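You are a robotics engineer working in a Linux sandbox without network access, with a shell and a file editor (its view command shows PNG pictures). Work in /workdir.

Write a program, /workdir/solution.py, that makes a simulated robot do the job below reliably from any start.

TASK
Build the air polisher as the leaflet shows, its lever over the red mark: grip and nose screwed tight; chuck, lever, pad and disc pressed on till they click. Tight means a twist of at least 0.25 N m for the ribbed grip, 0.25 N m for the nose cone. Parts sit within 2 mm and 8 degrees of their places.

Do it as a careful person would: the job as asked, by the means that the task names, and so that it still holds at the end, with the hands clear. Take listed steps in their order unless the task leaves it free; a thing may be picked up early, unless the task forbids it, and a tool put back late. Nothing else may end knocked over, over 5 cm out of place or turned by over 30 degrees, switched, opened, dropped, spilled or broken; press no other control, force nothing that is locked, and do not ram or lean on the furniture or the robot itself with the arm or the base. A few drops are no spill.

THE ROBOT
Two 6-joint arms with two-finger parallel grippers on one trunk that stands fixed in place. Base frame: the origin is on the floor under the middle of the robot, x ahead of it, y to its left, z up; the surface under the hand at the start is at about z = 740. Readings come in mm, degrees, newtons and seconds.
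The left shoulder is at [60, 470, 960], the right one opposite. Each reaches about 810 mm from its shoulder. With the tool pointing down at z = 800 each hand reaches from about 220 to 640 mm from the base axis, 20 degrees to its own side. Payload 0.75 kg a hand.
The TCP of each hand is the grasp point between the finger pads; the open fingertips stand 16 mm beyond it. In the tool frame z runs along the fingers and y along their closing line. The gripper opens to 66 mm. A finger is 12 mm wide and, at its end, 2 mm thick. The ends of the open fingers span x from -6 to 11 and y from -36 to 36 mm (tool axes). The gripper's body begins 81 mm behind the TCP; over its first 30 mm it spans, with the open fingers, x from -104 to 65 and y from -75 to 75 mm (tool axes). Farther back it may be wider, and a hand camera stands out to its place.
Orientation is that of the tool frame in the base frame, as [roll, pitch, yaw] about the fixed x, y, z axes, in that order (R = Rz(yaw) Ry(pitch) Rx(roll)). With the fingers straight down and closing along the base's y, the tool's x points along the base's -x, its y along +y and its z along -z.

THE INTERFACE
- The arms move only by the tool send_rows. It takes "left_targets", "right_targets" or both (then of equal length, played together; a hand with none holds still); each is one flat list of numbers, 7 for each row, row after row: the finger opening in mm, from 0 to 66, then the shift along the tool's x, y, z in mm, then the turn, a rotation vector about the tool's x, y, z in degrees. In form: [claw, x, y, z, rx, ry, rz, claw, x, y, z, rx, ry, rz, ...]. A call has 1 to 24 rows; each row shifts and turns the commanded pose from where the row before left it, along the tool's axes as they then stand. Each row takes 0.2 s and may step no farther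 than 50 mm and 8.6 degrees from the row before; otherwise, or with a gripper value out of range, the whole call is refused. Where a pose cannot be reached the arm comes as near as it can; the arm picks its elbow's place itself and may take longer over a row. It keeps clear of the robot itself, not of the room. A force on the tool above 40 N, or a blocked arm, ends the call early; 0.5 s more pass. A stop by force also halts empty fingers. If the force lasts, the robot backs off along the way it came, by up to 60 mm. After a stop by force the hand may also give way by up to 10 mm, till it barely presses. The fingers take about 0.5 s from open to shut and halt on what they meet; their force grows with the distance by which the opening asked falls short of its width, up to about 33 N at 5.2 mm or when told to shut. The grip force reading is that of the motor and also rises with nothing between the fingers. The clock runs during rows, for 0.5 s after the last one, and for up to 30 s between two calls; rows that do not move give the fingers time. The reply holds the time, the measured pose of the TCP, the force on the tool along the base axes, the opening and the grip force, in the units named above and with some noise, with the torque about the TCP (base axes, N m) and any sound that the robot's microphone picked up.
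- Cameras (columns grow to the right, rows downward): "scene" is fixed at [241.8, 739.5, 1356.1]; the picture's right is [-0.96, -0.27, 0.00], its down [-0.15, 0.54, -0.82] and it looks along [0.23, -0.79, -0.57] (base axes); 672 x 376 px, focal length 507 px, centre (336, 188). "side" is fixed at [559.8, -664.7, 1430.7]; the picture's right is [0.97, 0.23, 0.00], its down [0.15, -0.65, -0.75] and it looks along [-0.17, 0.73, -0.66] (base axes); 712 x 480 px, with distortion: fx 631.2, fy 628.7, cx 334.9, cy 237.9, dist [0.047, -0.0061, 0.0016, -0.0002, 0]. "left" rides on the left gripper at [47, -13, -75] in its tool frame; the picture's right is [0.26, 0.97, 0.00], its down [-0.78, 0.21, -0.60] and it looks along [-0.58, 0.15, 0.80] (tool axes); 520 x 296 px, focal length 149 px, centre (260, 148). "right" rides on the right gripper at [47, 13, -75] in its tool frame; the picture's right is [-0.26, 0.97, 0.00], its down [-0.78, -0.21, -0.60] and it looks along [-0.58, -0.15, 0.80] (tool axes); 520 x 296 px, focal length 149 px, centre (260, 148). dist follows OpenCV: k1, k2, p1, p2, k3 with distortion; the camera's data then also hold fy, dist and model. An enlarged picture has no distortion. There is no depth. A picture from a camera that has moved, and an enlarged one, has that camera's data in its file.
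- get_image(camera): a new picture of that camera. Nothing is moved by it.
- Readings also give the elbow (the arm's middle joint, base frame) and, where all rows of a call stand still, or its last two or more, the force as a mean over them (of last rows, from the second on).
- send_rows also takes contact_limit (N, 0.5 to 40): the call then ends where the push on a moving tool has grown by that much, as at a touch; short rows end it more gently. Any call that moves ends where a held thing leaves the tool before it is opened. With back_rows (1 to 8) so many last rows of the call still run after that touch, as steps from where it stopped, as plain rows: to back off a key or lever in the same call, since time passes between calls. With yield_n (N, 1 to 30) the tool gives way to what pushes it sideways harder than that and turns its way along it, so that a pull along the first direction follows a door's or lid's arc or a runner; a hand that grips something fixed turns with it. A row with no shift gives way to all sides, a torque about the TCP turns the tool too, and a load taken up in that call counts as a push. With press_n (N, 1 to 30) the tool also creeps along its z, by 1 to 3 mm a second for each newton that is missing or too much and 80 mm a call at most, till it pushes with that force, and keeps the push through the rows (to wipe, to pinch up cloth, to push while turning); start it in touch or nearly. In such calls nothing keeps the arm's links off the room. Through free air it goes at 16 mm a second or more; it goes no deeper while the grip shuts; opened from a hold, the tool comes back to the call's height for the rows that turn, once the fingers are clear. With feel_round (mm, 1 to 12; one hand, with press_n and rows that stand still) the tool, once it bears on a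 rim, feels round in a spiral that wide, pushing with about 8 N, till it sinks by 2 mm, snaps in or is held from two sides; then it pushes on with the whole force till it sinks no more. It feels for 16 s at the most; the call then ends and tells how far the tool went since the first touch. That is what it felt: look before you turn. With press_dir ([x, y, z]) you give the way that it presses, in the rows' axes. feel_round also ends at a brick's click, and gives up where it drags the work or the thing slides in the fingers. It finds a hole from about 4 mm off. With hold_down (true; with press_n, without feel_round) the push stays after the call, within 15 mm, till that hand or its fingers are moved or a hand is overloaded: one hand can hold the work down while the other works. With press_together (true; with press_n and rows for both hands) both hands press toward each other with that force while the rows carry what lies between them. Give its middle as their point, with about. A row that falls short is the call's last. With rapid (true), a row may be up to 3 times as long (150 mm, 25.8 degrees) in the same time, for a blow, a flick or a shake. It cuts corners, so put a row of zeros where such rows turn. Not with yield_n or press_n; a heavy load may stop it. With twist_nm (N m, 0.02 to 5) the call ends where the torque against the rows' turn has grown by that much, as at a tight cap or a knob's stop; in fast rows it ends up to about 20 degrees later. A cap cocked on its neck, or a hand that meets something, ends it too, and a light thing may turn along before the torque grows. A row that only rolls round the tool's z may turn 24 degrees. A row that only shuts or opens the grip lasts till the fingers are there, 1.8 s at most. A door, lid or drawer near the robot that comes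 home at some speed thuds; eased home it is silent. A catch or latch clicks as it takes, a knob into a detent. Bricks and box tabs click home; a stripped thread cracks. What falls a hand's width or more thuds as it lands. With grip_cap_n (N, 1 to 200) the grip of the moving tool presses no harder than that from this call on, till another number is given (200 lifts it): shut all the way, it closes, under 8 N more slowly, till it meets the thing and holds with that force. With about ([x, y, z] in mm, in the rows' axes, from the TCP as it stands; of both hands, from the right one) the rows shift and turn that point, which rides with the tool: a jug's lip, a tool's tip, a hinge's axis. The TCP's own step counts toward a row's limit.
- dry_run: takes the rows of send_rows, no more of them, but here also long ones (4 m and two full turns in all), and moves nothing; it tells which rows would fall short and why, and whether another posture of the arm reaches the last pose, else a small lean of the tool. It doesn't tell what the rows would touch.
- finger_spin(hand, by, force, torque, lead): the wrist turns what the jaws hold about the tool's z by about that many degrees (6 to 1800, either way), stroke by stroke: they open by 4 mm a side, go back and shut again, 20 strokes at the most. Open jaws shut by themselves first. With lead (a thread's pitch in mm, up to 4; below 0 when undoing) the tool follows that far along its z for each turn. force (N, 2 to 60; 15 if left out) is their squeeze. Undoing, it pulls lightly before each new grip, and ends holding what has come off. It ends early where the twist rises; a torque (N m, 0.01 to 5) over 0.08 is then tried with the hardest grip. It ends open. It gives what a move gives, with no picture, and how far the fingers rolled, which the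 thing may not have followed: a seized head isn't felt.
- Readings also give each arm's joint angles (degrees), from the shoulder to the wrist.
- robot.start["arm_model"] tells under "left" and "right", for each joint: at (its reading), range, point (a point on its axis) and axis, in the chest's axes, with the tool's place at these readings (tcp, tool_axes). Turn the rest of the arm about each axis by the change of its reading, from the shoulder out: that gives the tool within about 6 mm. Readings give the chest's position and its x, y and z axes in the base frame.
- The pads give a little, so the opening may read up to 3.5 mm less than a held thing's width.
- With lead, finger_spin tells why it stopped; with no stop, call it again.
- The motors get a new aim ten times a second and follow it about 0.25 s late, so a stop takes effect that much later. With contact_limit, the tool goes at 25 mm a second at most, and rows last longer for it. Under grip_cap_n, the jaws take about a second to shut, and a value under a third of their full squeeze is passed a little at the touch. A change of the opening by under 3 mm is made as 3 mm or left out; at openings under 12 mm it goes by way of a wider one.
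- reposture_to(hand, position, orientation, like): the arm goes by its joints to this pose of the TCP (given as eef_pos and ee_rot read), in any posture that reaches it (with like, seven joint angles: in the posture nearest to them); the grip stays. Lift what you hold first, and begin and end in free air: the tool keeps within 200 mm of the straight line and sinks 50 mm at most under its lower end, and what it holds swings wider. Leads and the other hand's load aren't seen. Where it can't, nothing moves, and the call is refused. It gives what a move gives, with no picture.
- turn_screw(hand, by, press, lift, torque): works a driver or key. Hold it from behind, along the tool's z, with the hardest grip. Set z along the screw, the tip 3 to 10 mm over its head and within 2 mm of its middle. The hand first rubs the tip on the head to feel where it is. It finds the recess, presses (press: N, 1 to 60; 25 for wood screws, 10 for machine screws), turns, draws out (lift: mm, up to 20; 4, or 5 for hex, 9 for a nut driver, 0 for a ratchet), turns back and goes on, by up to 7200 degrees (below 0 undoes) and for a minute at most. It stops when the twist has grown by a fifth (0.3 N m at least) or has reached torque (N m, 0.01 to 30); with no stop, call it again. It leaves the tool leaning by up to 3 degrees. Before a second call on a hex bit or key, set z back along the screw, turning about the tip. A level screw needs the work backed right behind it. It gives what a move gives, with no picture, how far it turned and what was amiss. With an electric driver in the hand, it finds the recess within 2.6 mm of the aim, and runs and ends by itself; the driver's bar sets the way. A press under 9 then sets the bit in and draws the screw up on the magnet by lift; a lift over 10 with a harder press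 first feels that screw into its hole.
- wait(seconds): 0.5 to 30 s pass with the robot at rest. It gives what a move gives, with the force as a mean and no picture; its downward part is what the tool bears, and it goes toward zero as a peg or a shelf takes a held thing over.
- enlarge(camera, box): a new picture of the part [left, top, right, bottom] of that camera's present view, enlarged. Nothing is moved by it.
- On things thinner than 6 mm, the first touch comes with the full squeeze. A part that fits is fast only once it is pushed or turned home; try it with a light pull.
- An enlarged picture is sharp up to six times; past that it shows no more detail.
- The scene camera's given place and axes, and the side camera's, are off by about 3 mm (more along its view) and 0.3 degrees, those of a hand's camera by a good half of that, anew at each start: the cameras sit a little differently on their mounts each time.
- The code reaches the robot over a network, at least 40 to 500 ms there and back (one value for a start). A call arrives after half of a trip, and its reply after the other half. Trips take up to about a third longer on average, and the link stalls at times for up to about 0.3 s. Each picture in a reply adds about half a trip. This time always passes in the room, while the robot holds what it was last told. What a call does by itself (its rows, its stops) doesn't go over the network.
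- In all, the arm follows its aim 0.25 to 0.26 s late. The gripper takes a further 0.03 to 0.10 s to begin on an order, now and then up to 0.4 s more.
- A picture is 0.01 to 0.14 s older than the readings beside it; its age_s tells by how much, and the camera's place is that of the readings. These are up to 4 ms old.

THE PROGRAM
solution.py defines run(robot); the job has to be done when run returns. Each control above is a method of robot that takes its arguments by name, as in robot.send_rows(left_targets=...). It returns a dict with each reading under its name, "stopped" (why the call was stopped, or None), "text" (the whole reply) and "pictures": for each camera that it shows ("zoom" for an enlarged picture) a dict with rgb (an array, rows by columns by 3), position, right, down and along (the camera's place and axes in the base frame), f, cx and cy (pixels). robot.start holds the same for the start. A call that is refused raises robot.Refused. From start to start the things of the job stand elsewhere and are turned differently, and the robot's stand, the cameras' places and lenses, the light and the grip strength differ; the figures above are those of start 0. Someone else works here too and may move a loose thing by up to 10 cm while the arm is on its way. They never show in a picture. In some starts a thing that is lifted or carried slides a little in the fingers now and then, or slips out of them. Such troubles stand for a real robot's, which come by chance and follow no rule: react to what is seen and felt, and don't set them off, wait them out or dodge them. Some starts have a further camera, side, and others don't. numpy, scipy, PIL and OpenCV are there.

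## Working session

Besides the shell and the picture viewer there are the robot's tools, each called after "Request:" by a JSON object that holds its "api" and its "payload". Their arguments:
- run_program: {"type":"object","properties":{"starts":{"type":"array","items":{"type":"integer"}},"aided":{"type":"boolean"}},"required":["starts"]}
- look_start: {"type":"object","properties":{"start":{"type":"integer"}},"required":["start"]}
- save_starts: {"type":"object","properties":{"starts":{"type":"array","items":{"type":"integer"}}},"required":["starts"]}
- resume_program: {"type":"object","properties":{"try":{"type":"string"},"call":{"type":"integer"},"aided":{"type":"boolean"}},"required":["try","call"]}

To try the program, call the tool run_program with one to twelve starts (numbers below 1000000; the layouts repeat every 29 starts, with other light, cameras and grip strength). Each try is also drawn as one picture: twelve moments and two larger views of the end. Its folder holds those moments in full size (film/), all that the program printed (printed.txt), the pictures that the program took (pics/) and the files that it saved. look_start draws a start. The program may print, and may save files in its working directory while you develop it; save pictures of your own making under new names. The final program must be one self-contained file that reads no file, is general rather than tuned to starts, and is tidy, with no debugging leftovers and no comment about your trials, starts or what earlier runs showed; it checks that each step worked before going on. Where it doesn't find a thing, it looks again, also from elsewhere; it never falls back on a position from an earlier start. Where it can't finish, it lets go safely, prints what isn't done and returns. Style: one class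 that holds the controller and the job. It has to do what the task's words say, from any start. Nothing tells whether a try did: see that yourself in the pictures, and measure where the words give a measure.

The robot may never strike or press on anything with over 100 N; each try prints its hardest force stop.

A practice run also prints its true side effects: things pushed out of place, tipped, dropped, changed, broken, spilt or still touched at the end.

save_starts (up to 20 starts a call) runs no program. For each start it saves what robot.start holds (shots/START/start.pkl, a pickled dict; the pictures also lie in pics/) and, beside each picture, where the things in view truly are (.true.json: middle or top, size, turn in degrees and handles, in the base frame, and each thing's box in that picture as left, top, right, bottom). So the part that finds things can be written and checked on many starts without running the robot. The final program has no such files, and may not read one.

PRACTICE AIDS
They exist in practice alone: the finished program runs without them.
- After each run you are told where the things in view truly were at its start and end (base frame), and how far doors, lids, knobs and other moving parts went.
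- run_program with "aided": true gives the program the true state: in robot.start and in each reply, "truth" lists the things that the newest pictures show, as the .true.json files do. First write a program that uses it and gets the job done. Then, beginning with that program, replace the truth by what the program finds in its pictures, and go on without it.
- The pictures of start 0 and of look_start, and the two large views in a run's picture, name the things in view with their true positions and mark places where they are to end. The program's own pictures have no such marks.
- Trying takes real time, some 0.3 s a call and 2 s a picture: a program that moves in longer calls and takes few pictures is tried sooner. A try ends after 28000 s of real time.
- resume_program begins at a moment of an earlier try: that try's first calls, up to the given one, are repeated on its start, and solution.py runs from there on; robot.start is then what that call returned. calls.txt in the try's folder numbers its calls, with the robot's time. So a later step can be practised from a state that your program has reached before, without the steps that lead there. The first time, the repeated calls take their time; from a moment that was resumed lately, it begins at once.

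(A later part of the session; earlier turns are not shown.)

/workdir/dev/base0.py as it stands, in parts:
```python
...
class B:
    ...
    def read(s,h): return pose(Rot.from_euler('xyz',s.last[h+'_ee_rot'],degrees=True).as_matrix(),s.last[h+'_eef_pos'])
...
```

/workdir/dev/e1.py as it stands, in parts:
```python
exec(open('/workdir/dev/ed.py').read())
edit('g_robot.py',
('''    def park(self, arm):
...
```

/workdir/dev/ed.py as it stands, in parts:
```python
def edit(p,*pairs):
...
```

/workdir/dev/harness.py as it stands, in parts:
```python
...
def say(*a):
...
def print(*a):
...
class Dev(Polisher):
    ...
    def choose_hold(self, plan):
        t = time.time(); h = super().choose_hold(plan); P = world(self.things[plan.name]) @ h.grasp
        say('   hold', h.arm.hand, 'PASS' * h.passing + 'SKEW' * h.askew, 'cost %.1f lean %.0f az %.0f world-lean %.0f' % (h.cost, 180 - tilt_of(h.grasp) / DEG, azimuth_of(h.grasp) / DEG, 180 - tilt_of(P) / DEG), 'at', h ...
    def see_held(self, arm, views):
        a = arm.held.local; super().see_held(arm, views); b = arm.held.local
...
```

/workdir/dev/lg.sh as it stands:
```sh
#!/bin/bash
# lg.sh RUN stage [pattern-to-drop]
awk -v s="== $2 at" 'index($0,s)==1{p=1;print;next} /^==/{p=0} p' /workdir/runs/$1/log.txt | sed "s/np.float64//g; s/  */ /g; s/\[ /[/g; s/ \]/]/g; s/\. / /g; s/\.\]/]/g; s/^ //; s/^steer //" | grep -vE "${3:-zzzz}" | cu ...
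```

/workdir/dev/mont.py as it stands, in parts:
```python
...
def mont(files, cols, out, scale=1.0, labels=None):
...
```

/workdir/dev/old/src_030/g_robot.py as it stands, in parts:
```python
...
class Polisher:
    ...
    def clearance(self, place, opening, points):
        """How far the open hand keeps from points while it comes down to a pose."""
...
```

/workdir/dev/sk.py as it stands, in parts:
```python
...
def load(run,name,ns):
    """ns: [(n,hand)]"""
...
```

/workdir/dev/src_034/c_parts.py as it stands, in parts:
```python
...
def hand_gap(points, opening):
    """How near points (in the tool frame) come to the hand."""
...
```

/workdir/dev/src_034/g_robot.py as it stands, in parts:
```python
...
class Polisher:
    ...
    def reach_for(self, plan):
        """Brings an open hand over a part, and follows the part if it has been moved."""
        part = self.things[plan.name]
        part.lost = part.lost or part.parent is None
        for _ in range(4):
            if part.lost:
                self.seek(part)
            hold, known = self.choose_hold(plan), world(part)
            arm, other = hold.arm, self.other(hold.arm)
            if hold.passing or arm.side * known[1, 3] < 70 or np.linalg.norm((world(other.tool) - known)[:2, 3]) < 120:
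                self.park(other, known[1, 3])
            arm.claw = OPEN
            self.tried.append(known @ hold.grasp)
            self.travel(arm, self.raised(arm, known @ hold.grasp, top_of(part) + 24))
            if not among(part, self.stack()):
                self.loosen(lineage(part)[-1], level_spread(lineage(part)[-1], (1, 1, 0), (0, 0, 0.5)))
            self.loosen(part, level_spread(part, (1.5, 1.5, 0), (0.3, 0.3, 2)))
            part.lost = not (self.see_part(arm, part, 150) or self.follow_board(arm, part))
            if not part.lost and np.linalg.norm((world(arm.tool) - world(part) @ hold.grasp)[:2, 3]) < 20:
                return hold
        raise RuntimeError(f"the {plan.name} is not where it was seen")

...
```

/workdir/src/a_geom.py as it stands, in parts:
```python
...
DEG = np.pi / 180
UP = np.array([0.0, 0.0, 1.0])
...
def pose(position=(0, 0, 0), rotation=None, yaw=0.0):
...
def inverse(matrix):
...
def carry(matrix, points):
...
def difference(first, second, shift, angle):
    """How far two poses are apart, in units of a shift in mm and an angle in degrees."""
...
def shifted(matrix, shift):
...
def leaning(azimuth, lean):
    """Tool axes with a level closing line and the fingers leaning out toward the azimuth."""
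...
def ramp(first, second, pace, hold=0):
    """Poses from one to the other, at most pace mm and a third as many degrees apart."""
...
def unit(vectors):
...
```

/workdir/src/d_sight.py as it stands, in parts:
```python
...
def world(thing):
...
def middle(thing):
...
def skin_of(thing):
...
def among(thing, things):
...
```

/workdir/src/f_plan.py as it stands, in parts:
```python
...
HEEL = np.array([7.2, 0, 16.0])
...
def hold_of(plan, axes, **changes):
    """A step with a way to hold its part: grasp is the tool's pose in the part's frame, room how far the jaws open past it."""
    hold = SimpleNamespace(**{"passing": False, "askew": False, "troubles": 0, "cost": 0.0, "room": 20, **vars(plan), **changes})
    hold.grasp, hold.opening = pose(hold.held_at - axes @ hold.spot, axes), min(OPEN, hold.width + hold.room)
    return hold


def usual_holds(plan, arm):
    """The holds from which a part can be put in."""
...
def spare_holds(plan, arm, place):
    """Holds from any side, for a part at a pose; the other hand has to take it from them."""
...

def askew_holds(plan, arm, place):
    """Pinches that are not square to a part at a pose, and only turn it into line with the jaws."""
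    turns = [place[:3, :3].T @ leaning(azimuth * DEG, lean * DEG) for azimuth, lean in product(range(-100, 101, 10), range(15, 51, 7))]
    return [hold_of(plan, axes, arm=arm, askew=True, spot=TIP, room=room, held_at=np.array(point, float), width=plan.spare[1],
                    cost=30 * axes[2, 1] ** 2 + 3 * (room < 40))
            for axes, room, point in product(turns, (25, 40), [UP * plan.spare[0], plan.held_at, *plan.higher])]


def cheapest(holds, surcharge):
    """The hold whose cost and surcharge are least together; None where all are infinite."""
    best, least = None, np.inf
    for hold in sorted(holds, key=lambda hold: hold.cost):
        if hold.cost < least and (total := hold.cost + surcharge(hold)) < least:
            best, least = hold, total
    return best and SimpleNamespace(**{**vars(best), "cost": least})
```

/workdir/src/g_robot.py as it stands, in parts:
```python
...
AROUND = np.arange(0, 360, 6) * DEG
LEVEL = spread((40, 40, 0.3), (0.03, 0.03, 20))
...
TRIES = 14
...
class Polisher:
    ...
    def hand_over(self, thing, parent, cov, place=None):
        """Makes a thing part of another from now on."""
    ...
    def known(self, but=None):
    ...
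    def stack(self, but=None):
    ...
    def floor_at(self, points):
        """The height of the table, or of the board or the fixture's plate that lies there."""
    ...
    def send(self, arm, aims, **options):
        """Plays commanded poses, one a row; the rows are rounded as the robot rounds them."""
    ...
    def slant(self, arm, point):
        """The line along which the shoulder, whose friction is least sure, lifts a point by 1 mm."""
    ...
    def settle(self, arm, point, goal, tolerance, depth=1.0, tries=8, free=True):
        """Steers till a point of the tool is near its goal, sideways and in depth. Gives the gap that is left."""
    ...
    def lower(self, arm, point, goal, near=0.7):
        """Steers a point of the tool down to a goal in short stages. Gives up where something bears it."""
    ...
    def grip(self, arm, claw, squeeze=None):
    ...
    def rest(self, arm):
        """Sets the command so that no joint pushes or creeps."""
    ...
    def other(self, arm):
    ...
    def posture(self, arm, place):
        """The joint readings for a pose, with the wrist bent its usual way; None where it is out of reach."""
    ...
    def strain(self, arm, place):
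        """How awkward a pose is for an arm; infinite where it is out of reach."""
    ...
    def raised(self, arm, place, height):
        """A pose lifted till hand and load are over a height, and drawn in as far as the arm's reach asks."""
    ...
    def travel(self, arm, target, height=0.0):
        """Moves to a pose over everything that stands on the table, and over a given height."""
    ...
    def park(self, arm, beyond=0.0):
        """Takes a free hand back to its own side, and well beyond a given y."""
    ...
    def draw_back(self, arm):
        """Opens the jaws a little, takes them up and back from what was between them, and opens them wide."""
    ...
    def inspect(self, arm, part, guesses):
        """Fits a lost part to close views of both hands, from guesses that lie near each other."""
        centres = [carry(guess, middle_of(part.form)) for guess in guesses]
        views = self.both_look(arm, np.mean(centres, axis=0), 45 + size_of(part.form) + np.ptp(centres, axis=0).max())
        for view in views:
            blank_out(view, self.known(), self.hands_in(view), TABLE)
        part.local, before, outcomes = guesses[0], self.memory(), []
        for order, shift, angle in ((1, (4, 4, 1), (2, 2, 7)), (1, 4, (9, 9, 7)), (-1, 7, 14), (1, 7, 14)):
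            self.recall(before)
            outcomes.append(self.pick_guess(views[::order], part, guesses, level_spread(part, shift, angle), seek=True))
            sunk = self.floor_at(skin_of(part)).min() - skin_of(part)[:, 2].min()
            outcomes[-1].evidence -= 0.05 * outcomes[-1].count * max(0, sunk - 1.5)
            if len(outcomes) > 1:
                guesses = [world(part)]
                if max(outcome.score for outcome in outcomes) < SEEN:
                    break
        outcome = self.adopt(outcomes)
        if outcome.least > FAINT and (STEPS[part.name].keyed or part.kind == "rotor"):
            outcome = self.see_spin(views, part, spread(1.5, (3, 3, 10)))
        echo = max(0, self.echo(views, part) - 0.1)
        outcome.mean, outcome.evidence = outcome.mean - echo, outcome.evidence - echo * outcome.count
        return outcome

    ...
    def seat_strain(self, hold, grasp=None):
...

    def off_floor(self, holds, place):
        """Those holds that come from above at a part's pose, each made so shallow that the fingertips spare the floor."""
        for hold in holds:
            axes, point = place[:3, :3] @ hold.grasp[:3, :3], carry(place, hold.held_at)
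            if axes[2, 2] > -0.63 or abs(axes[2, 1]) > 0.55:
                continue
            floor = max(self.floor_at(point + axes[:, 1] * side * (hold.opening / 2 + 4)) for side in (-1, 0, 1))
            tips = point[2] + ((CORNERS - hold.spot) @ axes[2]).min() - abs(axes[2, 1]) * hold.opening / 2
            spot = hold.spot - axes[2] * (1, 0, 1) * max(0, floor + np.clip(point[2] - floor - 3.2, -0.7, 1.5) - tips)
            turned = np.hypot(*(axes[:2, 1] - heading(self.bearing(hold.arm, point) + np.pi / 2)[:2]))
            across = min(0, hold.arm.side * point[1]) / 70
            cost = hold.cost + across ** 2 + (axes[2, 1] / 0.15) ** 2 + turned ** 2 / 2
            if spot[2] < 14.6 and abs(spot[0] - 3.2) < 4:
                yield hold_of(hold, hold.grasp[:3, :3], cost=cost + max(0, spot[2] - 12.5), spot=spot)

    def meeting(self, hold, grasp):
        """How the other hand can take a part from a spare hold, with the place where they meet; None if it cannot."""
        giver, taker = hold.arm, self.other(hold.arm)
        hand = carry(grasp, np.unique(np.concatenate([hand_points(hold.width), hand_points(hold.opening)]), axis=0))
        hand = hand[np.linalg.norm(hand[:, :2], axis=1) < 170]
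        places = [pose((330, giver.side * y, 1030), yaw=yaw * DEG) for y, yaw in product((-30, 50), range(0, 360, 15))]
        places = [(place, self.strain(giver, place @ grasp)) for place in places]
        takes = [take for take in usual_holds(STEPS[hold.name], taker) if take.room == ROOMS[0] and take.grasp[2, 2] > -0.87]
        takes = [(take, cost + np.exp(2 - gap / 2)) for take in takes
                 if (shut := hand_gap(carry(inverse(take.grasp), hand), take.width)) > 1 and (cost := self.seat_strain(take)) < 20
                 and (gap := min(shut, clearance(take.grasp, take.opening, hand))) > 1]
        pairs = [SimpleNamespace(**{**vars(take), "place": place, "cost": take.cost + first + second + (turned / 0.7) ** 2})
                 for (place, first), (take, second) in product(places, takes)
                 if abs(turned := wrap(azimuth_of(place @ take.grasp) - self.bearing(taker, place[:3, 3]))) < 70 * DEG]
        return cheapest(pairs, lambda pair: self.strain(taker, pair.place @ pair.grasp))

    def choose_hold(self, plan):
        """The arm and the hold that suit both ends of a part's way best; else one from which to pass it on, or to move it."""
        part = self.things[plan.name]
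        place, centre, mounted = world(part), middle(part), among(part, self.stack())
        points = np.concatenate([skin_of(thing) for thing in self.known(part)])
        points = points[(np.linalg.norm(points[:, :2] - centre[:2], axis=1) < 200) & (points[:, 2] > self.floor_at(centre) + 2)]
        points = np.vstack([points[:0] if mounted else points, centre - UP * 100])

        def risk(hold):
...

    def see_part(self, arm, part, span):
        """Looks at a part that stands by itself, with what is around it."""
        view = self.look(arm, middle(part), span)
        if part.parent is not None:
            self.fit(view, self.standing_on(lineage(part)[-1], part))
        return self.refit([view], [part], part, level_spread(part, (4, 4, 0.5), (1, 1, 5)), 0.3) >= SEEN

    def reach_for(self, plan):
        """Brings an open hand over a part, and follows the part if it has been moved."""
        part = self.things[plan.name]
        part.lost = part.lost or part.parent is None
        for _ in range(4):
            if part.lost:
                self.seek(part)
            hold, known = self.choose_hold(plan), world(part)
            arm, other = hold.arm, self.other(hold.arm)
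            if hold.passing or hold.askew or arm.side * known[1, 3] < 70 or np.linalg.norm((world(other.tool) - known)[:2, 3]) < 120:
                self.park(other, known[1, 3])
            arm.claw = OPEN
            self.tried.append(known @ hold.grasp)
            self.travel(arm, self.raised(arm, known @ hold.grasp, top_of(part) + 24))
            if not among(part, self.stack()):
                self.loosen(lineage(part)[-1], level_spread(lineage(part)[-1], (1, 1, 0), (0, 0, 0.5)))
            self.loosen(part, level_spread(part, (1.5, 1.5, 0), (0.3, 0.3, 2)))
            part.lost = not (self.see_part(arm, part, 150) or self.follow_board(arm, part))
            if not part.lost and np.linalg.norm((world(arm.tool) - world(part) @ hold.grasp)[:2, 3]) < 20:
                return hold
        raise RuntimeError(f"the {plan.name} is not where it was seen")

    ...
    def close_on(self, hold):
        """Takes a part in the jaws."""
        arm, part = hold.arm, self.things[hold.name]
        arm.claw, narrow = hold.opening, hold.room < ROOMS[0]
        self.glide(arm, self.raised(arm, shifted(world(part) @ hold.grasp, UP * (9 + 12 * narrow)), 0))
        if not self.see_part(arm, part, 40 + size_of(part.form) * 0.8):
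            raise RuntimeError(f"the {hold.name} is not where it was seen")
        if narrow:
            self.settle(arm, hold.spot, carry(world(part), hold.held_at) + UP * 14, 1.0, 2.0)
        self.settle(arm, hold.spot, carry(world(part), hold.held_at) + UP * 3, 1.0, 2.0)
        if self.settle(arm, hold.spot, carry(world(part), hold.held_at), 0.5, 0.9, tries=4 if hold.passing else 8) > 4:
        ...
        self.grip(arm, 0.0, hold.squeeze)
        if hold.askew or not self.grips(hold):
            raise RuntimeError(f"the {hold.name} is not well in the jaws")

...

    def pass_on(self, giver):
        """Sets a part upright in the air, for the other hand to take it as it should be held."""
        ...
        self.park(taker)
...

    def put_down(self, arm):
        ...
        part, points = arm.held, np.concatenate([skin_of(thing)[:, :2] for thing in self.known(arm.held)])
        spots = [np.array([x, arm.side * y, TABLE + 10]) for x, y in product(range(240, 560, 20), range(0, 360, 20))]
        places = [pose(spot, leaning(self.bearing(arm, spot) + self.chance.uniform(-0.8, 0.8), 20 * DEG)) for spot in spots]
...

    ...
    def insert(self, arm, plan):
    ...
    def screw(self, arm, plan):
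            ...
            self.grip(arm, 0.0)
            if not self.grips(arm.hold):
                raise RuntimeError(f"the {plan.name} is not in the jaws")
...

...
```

```bash
cd /workdir; F='^settle|^#[0-9]+ [lr] |^fit|^guess'; dev/lg.sh 037_start11 "drop lever" "$F" 150 | sed -n 14,42p;  dev/lg.sh 037_start17 "drop lever" "$F" 150 | sed -n 16,42p; dev/lg.sh 037_start8 "drop lever" '^settle|^#[0-9]+ [lr] |^fit' 150 | sed -n 12,30p; cat dev/fall.py
```

```text
travel #34 r [531 -197 923] off [-2 -1 -3] q [31 23 89 0 41 3]
travel #35 l [458 22 923] off [-2 1 -1] q [49 33 72 -1 50 1]
refit left board+22 #36R n=691 0.56 
refit left board+22 #37L n=660 0.53 
travel #58 l [300 210 980] off [1 -1 -0] q [57 -9 120 -23 57 59]
FOUND [592.7 -178.3 762.5] tilt 91 61s
hold right PASS cost 6.0 lean 75 az -75 world-lean 16 at [0 0 8] spot [4.4 0 14] room 20 4s
travel #60 r [609 -165 816] off [-0 -0 1] q [26 61 37 13 73 -28]
refit lever #61R n=87 0.56 
refit lever #63R n=119 0.44 
grip #69 r 0.0 2.8
PASS ON
refit lever #71R n=107 0.54 
travel #74 r [342 -57 1037] off [-0 -1 -0] q [36 44 55 71 112 77]
travel #77 l [323 -32 1141] off [2 -1 -1] q [49 38 28 41 98 -60]
refit lever #78R n=99 0.53 #79L n=96 0.58 
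refit lever #81L n=146 0.58 
grip #87 l 0.0 12.0
grip #89 r 24 23.8
!! lever: a place is out of the right arm's reach; trying again
grip #92 r 24 23.8
grip #94 r 66.0 66.0
travel #96 r [308 -240 980] off [-2 -1 0] q [54 -14 124 -21 53 57]
travel #97 l [375 66 953] off [1 1 -2] q [52 10 110 -1 19 1]
refit lever #98L n=115 0.45 #99R n=68 0.31 ('kept1', [44, 45, 40, 39]) 
SLID [2.57 -0.14 0.65] [-0.44 -2.77 0.57]
HELD [-2.01 0.23 0.74] [0.44 3.01 -0.57]
RESULT lever:ok2
travel #101 l [280 0 817] off [2 2 3] q [64 32 94 3 37 -10]
refit left board+22 #145R n=467 0.51 
refit left board+22 #146L n=524 0.50 
travel #165 l [300 210 980] off [0 -0 -0] q [58 -9 120 -23 54 59]
FOUND [523.9 -98.5 745.8] tilt 99 53s
hold right PASS cost 39.0 lean 120 az -15 world-lean 22 at [-7.5 0 61] spot [5.3 0 14] room 9 3s
travel #167 r [555 -107 796] off [-0 0 1] q [41 55 54 -19 59 61]
refit lever #168R n=80 0.36 
refit lever #170R n=117 0.40 
grip #177 r 0.0 11.9
PASS ON
refit lever #179R n=97 0.46 
#182 right hand out of reach, approached as far as the arm can: row 6 (row 6: the arm would meet the robot's body; short by 10.0 mm and 0.0 degrees)
!! lever: the right arm cannot go that way; trying again
PASS ON
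refit lever #186R n=97 0.63 ('WIDE', [22, 42]) 
SLID [0.39 -0.22 3.54] [0.27 -13.3 -2]
travel #189 r [240 0 789] off [1 -1 -3] q [66 34 97 12 33 -32]
grip #192 r 27.9 27.7
grip #194 r 66.0 65.9
!! lever: the lever cannot be passed on; trying again
SEEK lever [241 -33 750]
travel #198 r [195 -143 923] off [-0 -2 -2] q [67 -9 133 -1 31 -2]
travel #199 l [164 180 923] off [1 0 -2] q [71 -18 141 -2 28 2]
refit left board+22 #200R n=579 0.58 
refit left board+22 #201L n=492 0.57 
travel #218 l [300 210 980] off [-2 1 -0] q [58 -10 120 -23 54 59]
FOUND [242.1 -11.6 746.1] tilt 90 44s
grip #165 r 66.0 65.9
SEEK lever [599 -81 843]
travel #166 r [505 -149 923] off [-0 -1 -1] q [37 24 87 -3 39 3]
travel #167 l [441 80 923] off [0 -0 -2] q [47 24 88 -3 39 1]
refit left board+22 #168R n=794 0.50 
refit left board+22 #169L n=550 0.52 
guess lever #170R n=122 0.56 #171L n=130 0.36 0 [77] at [525 -106 747] tilt 93 yaw -73
guess lever #170R n=121 0.56 #171L n=130 0.36 0 [77] at [526 -105 747] tilt 93 yaw -72
guess lever #171L n=136 0.55 #170R n=110 0.31 0 [71] at [522 -107 748] tilt 88 yaw -66
guess lever #170R n=122 0.56 #171L n=129 0.36 0 [76] at [527 -105 747] tilt 93 yaw -72
guess lever #170R n=120 0.57 #171L n=129 0.35 0 [75, 44] at [525 -106 747] tilt 93 yaw -73
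guess lever #172R n=94 0.53 #173L n=128 0.35 0 [61] at [510 -111 748] tilt 93 yaw -70
guess lever #172R n=92 0.54 #173L n=127 0.35 0 [61] at [507 -112 748] tilt 93 yaw -70
guess lever #173L n=110 0.25 #172R n=56 0.60 0 [35] at [505 -114 745] tilt 96 yaw -53
guess lever #172R n=55 0.81 #173L n=111 0.23 0 [45] at [503 -116 744] tilt 92 yaw -70
guess lever #172R n=95 0.52 #173L n=127 0.36 0 [61, 18] at [510 -111 748] tilt 93 yaw -70
guess lever #174R n=133 0.53 #175L n=130 0.34 0 [74] at [531 -103 747] tilt 92 yaw -72
guess lever #174R n=131 0.56 #175L n=129 0.36 0 [79] at [528 -104 747] tilt 93 yaw -72
guess lever #175L n=128 0.58 #174R n=92 0.52 0 [89] at [522 -108 747] tilt 90 yaw -63
exec(open('/workdir/dev/off.py').read())
names=sys.argv[1].split(','); rng=np.random.default_rng(1); N=int(sys.argv[2])
for name in names:
    name=name.replace('_',' '); plan=STEPS[name]
    for ri,rest in enumerate(resting_poses(layout(0).things[name].form,plan.flat,layout(0).things[name].kind in EVEN)):
        if round(tilt_of(rest)/DEG) in (30,60,120) or (tilt_of(rest)<.01 and name in ('rotor','pin','lever','vane 1')): continue
        out=[]; t0=time.time()
        for k in range(N):
            job=layout(int(rng.integers(20)))
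            for n in STEPS:
                prep(job,n)
                if n==name: break
                seat(job,n)
            part=job.things[name]; home=world(part)[:3,3]
            for _ in range(100):
                c=home+rng.uniform(0,0.6)*(np.array([495,0,0])-home)+rng.normal(0,35,3); c[2]=job.floor_at(c)
                P=pose(c,yaw=rng.uniform(0,6.3))@rest@pose(yaw=0 if plan.flat or name=='tail' and tilt_of(rest)<3 and tilt_of(rest)>0.1 else rng.uniform(0,6.3))
                sk=carry(P,part.form.skin); pts=np.concatenate([skin_of(t) for t in job.known(part)]); pts=pts[pts[:,2]>c[2]+1]
                if np.linalg.norm(sk[::3,None,:2]-pts[None,::2,:2],axis=2).min()>6 and len({job.floor_at(p) for p in sk[::10]})==1: break
            job.hand_over(part,None,LEVEL,P)
            try:
                h=job.choose_hold(plan); o=h.arm.hand[0]+('%.0f'%h.cost if not (h.passing or h.askew) else 'P%.0f'%m.cost if not h.askew and (m:=job.meeting(h,h.grasp)) else 'SKEW%.0f'%(np.arcsin(abs(h.grasp[2,1]))/DEG) if h.askew else 'MOVE')
            except RuntimeError as e:
                hs=[h for arm in job.arms.values() for h in job.off_floor(spare_holds(plan,arm,P),P)]
                h2=[h for h in hs if hand_gap(carry(inverse(h.grasp), part.form.skin), h.width + 6) > 1]
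                h3=[h for h in h2 if job.strain(h.arm,P@h.grasp)<np.inf]
                pts=pts[pts[:,2]>c[2]+2]; g=[clearance(P@h.grasp,h.opening,pts) for h in h3]; g2=[clearance(P@h.grasp,h.width+7,pts) for h in h3]
                o='X(%d %d %d gap %.0f/%.0f at %d,%d)'%(len(hs),len(h2),len(h3),max(g+[-99]),max(g2+[-99]),*c[:2])
            out.append(o)
        print(name,round(tilt_of(rest)/DEG),' '.join(out),'%.0fs'%((time.time()-t0)/N),flush=True)
```

```bash
cd /workdir; python - <<'E'
import sys,pickle,cv2,numpy as np; sys.path.insert(0,'dev'); from mont import mont
L=[('037_start8',168),('037_start8',174),('037_start8',175),('037_start4',160),('037_start17',168),('037_start17',179)]
ims=[]
for r,n in L:
    try: ims.append(pickle.load(open('runs/%s/ov/%04d.pkl'%(r,n),'rb'))['rgb'][...,::-1].copy())
    except Exception as e: print(e)
mont(ims,3,'dev/m1.png',1.1)
E
python - <<'E'
import pickle; s=pickle.load(open('/workdir/shots/0/start.pkl','rb')); print(s.keys()); print({k:v for k,v in s['arm_model'].items() if k not in('left','right')}); print(s['arm_model']['left'].keys())
E
grep -h "robot's body\|other arm" runs/03[3-7]*/log.txt | cut -c1-170 | head -20
```

```text
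dict_keys(['stopped', 'text', 'time', 'left_eef_pos', 'left_ee_rot', 'left_wrist_force', 'left_moment', 'left_grip_width', 'left_gripper_force', 'left_joint angles', 'left_elbow', 'right_eef_pos', 'right_ee_rot', 'right_wrist_force', 'right_moment', 'right_grip_width', 'right_gripper_force', 'right_joint angles', 'right_elbow', 'chest position', 'chest axes', 'pictures', 'arm_model'])
{}
dict_keys(['at', 'range', 'point', 'axis', 'slides', 'tcp', 'tool_axes'])
   #72 right hand out of reach, approached as far as the arm can: row 9 (row 9: the arm would meet the other arm; short by 17.0 mm and 3.0 degrees)
   #77 right hand out of reach, approached as far as the arm can: row 7 (row 7: the arm would meet the other arm; short by 4.0 mm and 1.0 degrees)
   #82 right hand out of reach, approached as far as the arm can: row 5 (row 5: the arm would meet the other arm; short by 6.0 mm and 1.0 degrees)
   #180 left hand out of reach, approached as far as the arm can: row 7 (row 7: the arm would meet the robot's body; short by 7.0 mm and 1.0 degrees)
   #181 left hand out of reach, approached as far as the arm can: row 1 (row 1: the arm would meet the robot's body; short by 5.0 mm and 0.0 degrees)
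   #471 left hand out of reach, approached as far as the arm can: row 13 (row 13: the arm would meet the robot's body; short by 9.0 mm and 1.0 degrees)
   #472 left hand out of reach, approached as far as the arm can: row 1 (row 1: the arm would meet the robot's body; short by 5.0 mm and 1.0 degrees)
   #508 left hand out of reach, approached as far as the arm can: row 7 (row 7: the arm would meet the robot's body; short by 38.0 mm and 5.0 degrees)
   #509 left hand out of reach, approached as far as the arm can: row 1 (row 1: the arm would meet the robot's body; short by 5.0 mm and 1.0 degrees)
   #470 stopped in row 21 (left hand): the force on the tool passed its limit at 40 N (the readings are from after the stop) (hand on the other arm); the commanded pose i
!! lever: stopped in row 21 (left hand): the force on the tool passed its limit at 40 N (the readings are from after the stop) (hand on the other arm); the commanded pose
   #182 right hand out of reach, approached as far as the arm can: row 6 (row 6: the arm would meet the robot's body; short by 10.0 mm and 0.0 degrees)
   #223 right hand out of reach, approached as far as the arm can: row 2 (row 2: the arm would meet the robot's body; short by 6.0 mm and 0.0 degrees)
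   #254 left hand out of reach, approached as far as the arm can: row 1 (row 1: the arm would meet the robot's body; short by 5.0 mm and 1.0 degrees)
   #399 left hand out of reach, approached as far as the arm can: row 12 (row 12: the arm would meet the robot's body; short by 11.0 mm and 5.0 degrees)
   #468 left hand out of reach, approached as far as the arm can: row 15 (row 15: the arm would meet the robot's body; short by 10.0 mm and 5.0 degrees)
```

View /workdir/dev/m1.png

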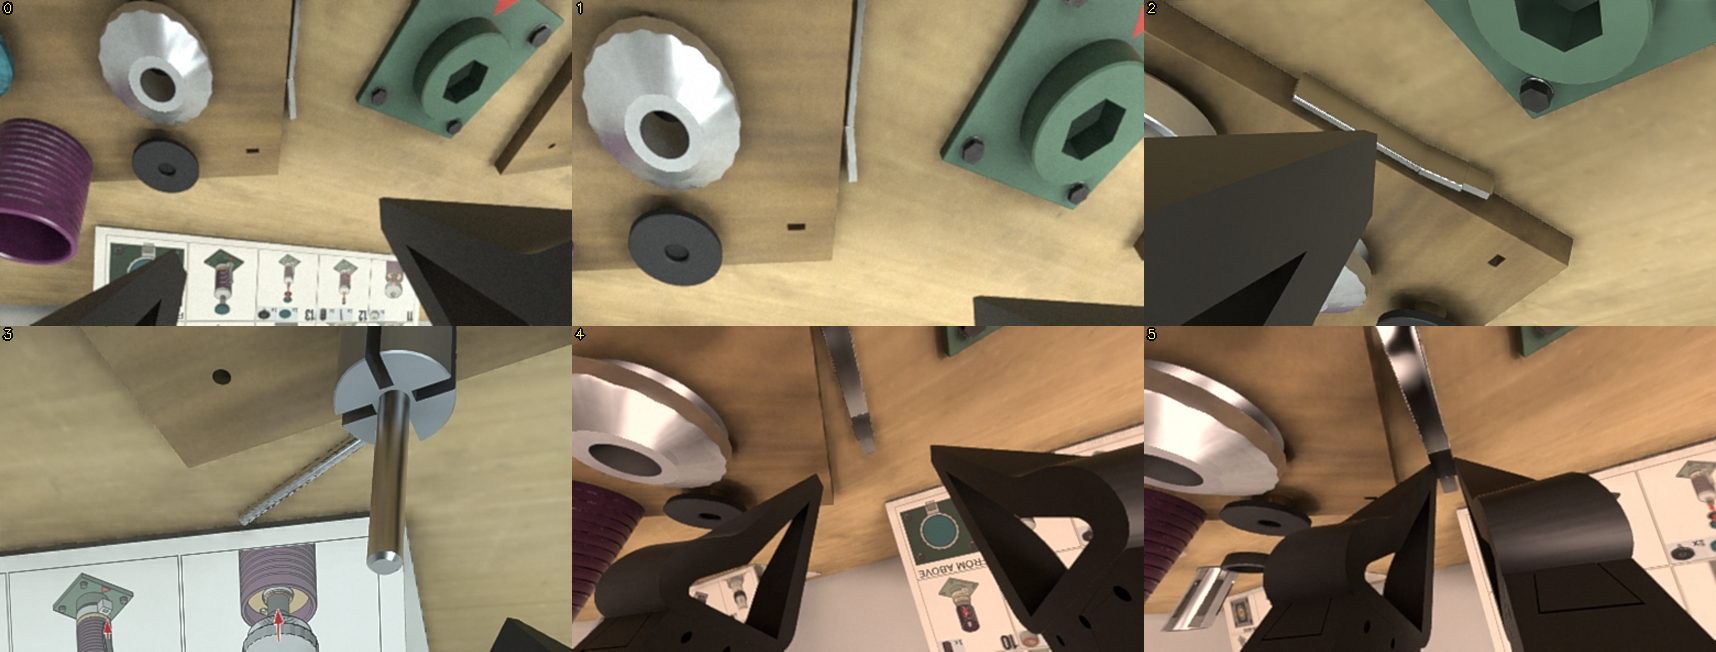

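```bash
cd /workdir; cat > /tmp/e.py <<'E'
exec(open('/workdir/dev/ed.py').read())
s=open('/workdir/src/f_plan.py').read()
a=s.index('def askew_holds'); b=s.index('def cheapest')
open('/workdir/src/f_plan.py','w').write(s[:a]+s[b:])
edit('f_plan.py',('"passing": False, "askew": False, ','"passing": False, '))
s=open('/workdir/src/g_robot.py').read()
a=s.index('    def choose_hold'); b=s.index('    def see_part')
s=s[:a]+'''    def obstacles(self, part):
        """Points of what stands around a part."""
        points, centre = np.concatenate([skin_of(thing) for thing in self.known(part)]), middle(part)
        near = (np.linalg.norm(points[:, :2] - centre[:2], axis=1) < 200) & (points[:, 2] > self.floor_at(centre) + 2)
        return np.vstack([points[near & (not among(part, self.stack()))], centre - (300, 0, 100)])

    def risk(self, arm, tool, opening, points):
        """What speaks against bringing a hand down to a pose: strain, things in its way, and having failed there before."""
        cost = self.strain(arm, tool)
        if cost == np.inf or self.posture(arm, self.raised(arm, shifted(tool, UP * 90), 0)) is None:
            return np.inf
        gap = clearance(tool, opening, points)
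        cost += sum(10 * np.exp(-difference(tried, tool, 15, 25) ** 2) for tried in self.tried)
        return cost + np.exp(2 - gap / 2) if gap > -2 else np.inf

    def choose_hold(self, plan):
        """The arm and the hold that suit both ends of a part's way best; else one from which to pass it on, or to move it."""
        part = self.things[plan.name]
        place, points = world(part), self.obstacles(part)

        def risk(hold):
            return self.risk(hold.arm, place @ hold.grasp, hold.opening, points)

        holds = [hold for arm in self.arms.values() for hold in self.off_floor(usual_holds(plan, arm), part)]
        best = cheapest(holds, lambda hold: cost + 2 * self.seat_strain(hold) if (cost := risk(hold)) < np.inf else cost)
        if best is not None and best.cost <= 40:
            return best
        holds = [hold for arm in self.arms.values() for hold in self.off_floor(spare_holds(plan, arm, place), part)
                 if hand_gap(carry(inverse(hold.grasp), part.form.skin), hold.width + 6) > 1]
        ranked = sorted(((cost, hold) for hold in holds if (cost := hold.cost + risk(hold)) < np.inf), key=lambda pair: pair[0])
        for cost, hold in ranked[:30]:
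            if (best is None or cost < best.cost - 20) and self.meeting(hold, hold.grasp):
                return hold
        return best or next((hold for _, hold in ranked), None)

    def drag(self, part):
        """Slides a part that the jaws cannot get round toward open room, with the shut fingertips on top of it."""
        points, skin, centre = self.obstacles(part), skin_of(part), middle(part)
        near = skin[np.linalg.norm((skin - centre)[:, :2], axis=1) < 9]
        top = skin[np.argmax(skin[:, 2])] if len(near) == 0 else near[near[:, 2] > near[:, 2].max() - 0.4].mean(axis=0)
        gaps = cKDTree(points[:, :2]).query
        way = max(map(heading, AROUND[::2]), key=lambda way: 3 * way @ unit((400, 0, top[2]) - top)
                  + sum(min(20, gaps((skin + way * length)[:, :2])[0].min()) for length in (20, 40)))
        turns = [leaning(azimuth * DEG, lean * DEG) for azimuth, lean in product(range(-110, 111, 10), range(10, 61, 10))]
        places = [(arm, pose(top - axes @ HEEL, axes)) for arm in self.arms.values() for axes in turns]
        cost, arm, place = min(((self.risk(arm, place, 0, points), arm, place) for arm, place in places), key=lambda each: each[0])
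        if cost == np.inf:
            raise RuntimeError(f"the {part.name} is out of reach")
        self.tried.append(place)
        self.park(self.other(arm), centre[1])
        self.travel(arm, self.raised(arm, place, top[2] + 20))
        self.see_part(arm, part, 100)
        self.grip(arm, 0.0)
        top = top + middle(part) - centre
        self.settle(arm, HEEL, top + 4 * self.slant(arm, HEEL), 0.6, 2.0)
        self.lower(arm, HEEL, top - UP * 4)
        self.send(arm, ramp(arm.aim, shifted(arm.aim, way * 45), 4.0))
        self.rest(arm)
        self.hand_over(part, None, LEVEL, shifted(world(part), way * 30))
        part.lost, self.sightings = True, []
        self.draw_back(arm)

'''+s[b:]
open('/workdir/src/g_robot.py','w').write(s)
edit('g_robot.py',
('''    def off_floor(self, holds, place):
        """Those holds that come from above at a part's pose, each made so shallow that the fingertips spare the floor."""
''','''    def sinking(self, part):
        """How far a part seems to lie under the floor."""
        return max(0, self.floor_at(skin_of(part)).min() - skin_of(part)[:, 2].min())

    def off_floor(self, holds, part):
        """Those holds that come at a part from above, each made so shallow that the fingertips spare the floor."""
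        place, error = world(part), min(4, self.sinking(part)) * (part.parent is None)
'''),
('for side in (-1, 0, 1))\n','for side in (-1, 0, 1)) - error\n'),
('''            sunk = self.floor_at(skin_of(part)).min() - skin_of(part)[:, 2].min()
            outcomes[-1].evidence -= 0.05 * outcomes[-1].count * max(0, sunk - 1.5)
''','''            outcomes[-1].evidence -= 0.05 * outcomes[-1].count * max(0, self.sinking(part) - 1.5)
'''),
('''            hold, known = self.choose_hold(plan), world(part)
''','''            hold, known = self.choose_hold(plan), world(part)
            if hold is None:
                self.drag(part)
                continue
'''),
('if hold.passing or hold.askew or arm','if hold.passing or arm'),
('if hold.askew or not self.grips','if not self.grips'),
('''        places = [pose((330, giver.side * y, 1030), yaw=yaw * DEG) for y, yaw in product((-30, 50), range(0, 360, 15))]
        places = [(place, self.strain(giver, place @ grasp)) for place in places]
''','''        places = [pose((330 + 25 * hold.troubles, giver.side * y, 1030), yaw=yaw) for y, yaw in product((-30, 50), AROUND[::2])]
        places = [(place, max(self.strain(giver, place @ grasp @ pose(UP * -back)) for back in (0, 90))) for place in places]
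'''),
('product(range(240, 560, 20)','product(range(300, 560, 20)'),
)
E
python /tmp/e.py; head -30 src/a_geom.py; grep -n "def ramp" -A8 src/a_geom.py; grep -n "askew" src/* dev/*.py | cut -c1-150
```

```text
"""Builds the air polisher with two soft arms.

Every part has an edge model. The models are fitted to the camera pictures, which gives the true
places of hands and parts; the arms are then steered by those places, not by their own readings.
Units are mm, N and radians, unless a name or a comment says degrees.
"""
from functools import partial
from itertools import cycle, dropwhile, product
from types import SimpleNamespace

import cv2
import numpy as np
from scipy.spatial import ConvexHull
from scipy.spatial.transform import Rotation

DEG = np.pi / 180
UP = np.array([0.0, 0.0, 1.0])


# ---------------------------------------------------------------- poses

def turn(vector):
    return cv2.Rodrigues(np.asarray(vector, float))[0]


def turn_of(matrix):
    return Rotation.from_matrix(matrix[:3, :3]).as_rotvec()


def square(axes):
117:def ramp(first, second, pace, hold=0):
118-    """Poses from one to the other, at most pace mm and a third as many degrees apart."""
119-    twist = twist_between(first, second)
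120-    count = int(max(np.linalg.norm(twist[:3]), 3 * np.linalg.norm(twist[3:]) / DEG) / pace) + 1
121-    return [first] * hold + [between(first, second, (k + 1) / count) for k in range(count)]
122-
123-
124-def picture_pose(picture):
125-    return pose(picture["position"], square(np.transpose([picture["right"], picture["down"], picture["along"]])))
dev/fall.py:22:                h=job.choose_hold(plan); o=h.arm.hand[0]+('%.0f'%h.cost if not (h.passing or h.askew) else 'P%.0f'%m.cost if not h.aske
dev/harness.py:70:        say('   hold', h.arm.hand, 'PASS' * h.passing + 'SKEW' * h.askew, 'cost %.1f lean %.0f az %.0f world-lean %.0f' % (h.cost, 1
```

```bash
cd /workdir; cat > /tmp/e.py <<'E'
exec(open('/workdir/dev/ed.py').read())
edit('a_geom.py',('import ConvexHull','import ConvexHull, cKDTree'))
edit('g_robot.py',('''        if cost == np.inf:
            raise RuntimeError(f"the {part.name} is out of reach")
        self.tried''','''        if cost == np.inf or part.parent is not None:
            raise RuntimeError(f"the {part.name} is out of reach")
        self.tried'''))
edit('/workdir/dev/harness.py',("h = super().choose_hold(plan); P =","h = super().choose_hold(plan)\n        if h is None: return say('   no hold')\n        P ="),(" + 'SKEW' * h.askew",""),
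("    def pass_on(self, giver):","    def drag(self, part):\n        a = middle(part); say('  DRAG', a.round()); super().drag(part); say('  DRAGGED to', middle(part).round())\n    def pass_on(self, giver):"))
E
python /tmp/e.py; sed -i 's/not (h.passing or h.askew)/not h.passing/; s/not h.askew and //; s/ else .SKEW%.0f.%(np.arcsin(abs(h.grasp\[2,1\]))\/DEG) if h.askew//' dev/fall.py; sed -i 's/off_floor(spare_holds(plan,arm,P),P)/off_floor(spare_holds(plan,arm,P),part)/' dev/fall.py; grep -n "off_floor" dev/*.py | cut -c1-160
cp dev/x3.py dev/x4.py; cat >> dev/x4.py <<'E'
_ch = Dev.choose_hold
def choose_hold(self, plan):
    part = self.things[plan.name]
    if part.parent is None and not getattr(part, 'dragged', 0):
        part.dragged = 1; return None
    return _ch(self, plan)
Dev.choose_hold = choose_hold
DROPS = ['pin', 'lever', 'vane 2', 'spacer']; COUNT = 4; SEED = 2; TRIES = 4
E
./mk.sh survey "" dev/x4.py
```

```text
dev/fall.py:24:                hs=[h for arm in job.arms.values() for h in job.off_floor(spare_holds(plan,arm,P),part)]
```

Request:
{"api": "run_program", "payload": {"starts": [4,8,17]}}

```text
start 4: the program ran to its end; ended at 1888 s after 1046 calls; force stops 0; side effects: none; picture: runs/038_start4/film.png
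truly, at the start (base frame, mm): tail head middle [446.0, -184.0, 771.0], turned -60.0 degrees; exhaust ring middle [512.0, -308.0, 760.0], turned -60.0 degrees; locating pin middle [617.0, 144.0, 779.0], turned -77.0 degrees; ball bearing middle [454.0, 167.0, 762.0], turned -77.0 degrees; end plate middle [439.0, 240.0, 760.0], turned -77.0 degrees; ball bearing middle [506.0, 179.0, 762.0], turned -77.0 degrees; end plate middle [511.0, 256.0, 760.0], turned -77.0 degrees; motor cylinder middle [586.0, 273.0, 776.0], turned -77.0 degrees; rotor middle [600.0, 200.0, 796.0], turned -77.0 degrees; vane middle [466.0, 110.0, 765.0], turned -77.0 degrees; vane middle [502.0, 118.0, 765.0], turned -77.0 degrees; vane middle [537.0, 126.0, 765.0], turned -77.0 degrees; vane middle [572.0, 134.0, 765.0], turned -77.0 degrees; shaft spacer middle [551.0, 189.0, 764.0], turned -77.0 degrees; ribbed grip middle [642.0, -228.0, 794.0], turned -60.0 degrees; nose cone middle [538.0, -177.0, 771.0], turned -60.0 degrees
truly, at the end (base frame, mm): tail head middle [445.0, -185.0, 771.0], turned -60.0 degrees; exhaust ring middle [512.0, -309.0, 760.0], turned -60.0 degrees; locating pin middle [394.0, -53.0, 742.0], turned 140.0 degrees; ball bearing middle [452.0, 194.0, 762.0], turned -81.0 degrees; end plate middle [443.0, 268.0, 760.0], turned -82.0 degrees; ball bearing middle [506.0, 200.0, 762.0], turned -83.0 degrees; end plate middle [516.0, 279.0, 760.0], turned -82.0 degrees; motor cylinder middle [592.0, 289.0, 776.0], turned -82.0 degrees; rotor middle [600.0, 217.0, 796.0], turned -82.0 degrees; vane middle [458.0, 139.0, 765.0], turned -82.0 degrees; vane middle [371.0, 3.0, 760.0], turned -132.0 degrees; vane middle [531.0, 149.0, 765.0], turned -82.0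 degrees; vane middle [567.0, 154.0, 765.0], turned -82.0 degrees; shaft spacer middle [369.0, 84.0, 748.0], turned -141.0 degrees; ribbed grip middle [641.0, -228.0, 794.0], turned -60.0 degrees; nose cone middle [537.0, -178.0, 771.0], turned -60.0 degrees
vane 2:okP3 lever:okP2 spacer:ok1 pin:okP2
done ['survey'] calls 1046 real 1987

start 8: the program ran to its end; ended at 1090 s after 699 calls; force stops 0; side effects: none; picture: runs/038_start8/film.png
truly, at the start (base frame, mm): tail head middle [456.0, -173.0, 771.0], turned -71.0 degrees; exhaust ring middle [496.0, -307.0, 760.0], turned -71.0 degrees; locating pin middle [511.0, 142.0, 779.0], turned -64.0 degrees; ball bearing middle [347.0, 127.0, 762.0], turned -64.0 degrees; end plate middle [316.0, 194.0, 760.0], turned -64.0 degrees; ball bearing middle [396.0, 151.0, 762.0], turned -64.0 degrees; end plate middle [383.0, 227.0, 760.0], turned -64.0 degrees; motor cylinder middle [451.0, 260.0, 776.0], turned -64.0 degrees; rotor middle [482.0, 193.0, 796.0], turned -64.0 degrees; vane middle [373.0, 75.0, 765.0], turned -64.0 degrees; vane middle [405.0, 91.0, 765.0], turned -64.0 degrees; vane middle [437.0, 106.0, 765.0], turned -64.0 degrees; vane middle [470.0, 122.0, 765.0], turned -64.0 degrees; shaft spacer middle [437.0, 171.0, 764.0], turned -64.0 degrees; ribbed grip middle [639.0, -254.0, 794.0], turned -71.0 degrees; nose cone middle [548.0, -184.0, 771.0], turned -71.0 degrees
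truly, at the end (base frame, mm): tail head middle [455.0, -173.0, 771.0], turned -71.0 degrees; exhaust ring middle [496.0, -307.0, 760.0], turned -71.0 degrees; locating pin middle [308.0, 13.0, 742.0], turned -15.0 degrees; ball bearing middle [370.0, 111.0, 762.0], turned -59.0 degrees; end plate middle [333.0, 174.0, 760.0], turned -60.0 degrees; ball bearing middle [416.0, 137.0, 762.0], turned -60.0 degrees; end plate middle [397.0, 211.0, 760.0], turned -59.0 degrees; motor cylinder middle [460.0, 250.0, 776.0], turned -58.0 degrees; rotor middle [500.0, 186.0, 796.0], turned -58.0 degrees; vane middle [404.0, 58.0, 765.0], turned -58.0 degrees; vane middle [415.0, 79.0, 757.0], turned -51.0 degrees; vane middle [410.0, 3.0, 760.0], turned -12.0 degrees; vane middle [494.0, 114.0, 765.0], turned -58.0 degrees; shaft spacer middle [341.0, 8.0, 748.0], turned 70.0 degrees; ribbed grip middle [639.0, -254.0, 794.0], turned -71.0 degrees; nose cone middle [547.0, -184.0, 771.0], turned -71.0 degrees
pin:okP2 vane 2:ok1 spacer:FAIL4 lever:okP1
done ['survey'] calls 699 real 1245

start 17: the program ran to its end; ended at 1728 s after 1170 calls; force stops 0; side effects: none; picture: runs/038_start17/film.png
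truly, at the start (base frame, mm): tail head middle [440.0, -104.0, 771.0], turned -123.0 degrees; exhaust ring middle [359.0, -219.0, 760.0], turned -123.0 degrees; locating pin middle [514.0, 170.0, 779.0], turned -62.0 degrees; ball bearing middle [351.0, 149.0, 762.0], turned -62.0 degrees; end plate middle [318.0, 215.0, 760.0], turned -62.0 degrees; ball bearing middle [399.0, 174.0, 762.0], turned -62.0 degrees; end plate middle [384.0, 250.0, 760.0], turned -62.0 degrees; motor cylinder middle [451.0, 286.0, 776.0], turned -62.0 degrees; rotor middle [484.0, 219.0, 796.0], turned -62.0 degrees; vane middle [378.0, 98.0, 765.0], turned -62.0 degrees; vane middle [410.0, 115.0, 765.0], turned -62.0 degrees; vane middle [442.0, 132.0, 765.0], turned -62.0 degrees; vane middle [474.0, 149.0, 765.0], turned -62.0 degrees; shaft spacer middle [440.0, 196.0, 764.0], turned -62.0 degrees; ribbed grip middle [488.0, -299.0, 794.0], turned -123.0 degrees; nose cone middle [487.0, -184.0, 771.0], turned -123.0 degrees
truly, at the end (base frame, mm): tail head middle [440.0, -104.0, 771.0], turned -123.0 degrees; exhaust ring middle [359.0, -219.0, 760.0], turned -123.0 degrees; locating pin middle [318.0, 46.0, 742.0], turned -141.0 degrees; ball bearing middle [351.0, 150.0, 762.0], turned -63.0 degrees; end plate middle [318.0, 216.0, 760.0], turned -62.0 degrees; ball bearing middle [399.0, 175.0, 762.0], turned -62.0 degrees; end plate middle [384.0, 251.0, 760.0], turned -62.0 degrees; motor cylinder middle [451.0, 286.0, 776.0], turned -62.0 degrees; rotor middle [483.0, 219.0, 796.0], turned -49.0 degrees; vane middle [376.0, 99.0, 765.0], turned -63.0 degrees; vane middle [323.0, -10.0, 741.0], turned -98.0 degrees; vane middle [441.0, 132.0, 765.0], turned -63.0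 degrees; vane middle [473.0, 148.0, 765.0], turned -63.0 degrees; shaft spacer middle [294.0, -82.0, 748.0], turned -148.0 degrees; ribbed grip middle [488.0, -299.0, 794.0], turned -123.0 degrees; nose cone middle [487.0, -184.0, 771.0], turned -123.0 degrees
vane 2:ok1 lever:okP1 pin:FAIL4 spacer:okP1
done ['survey'] calls 1170 real 1946
```

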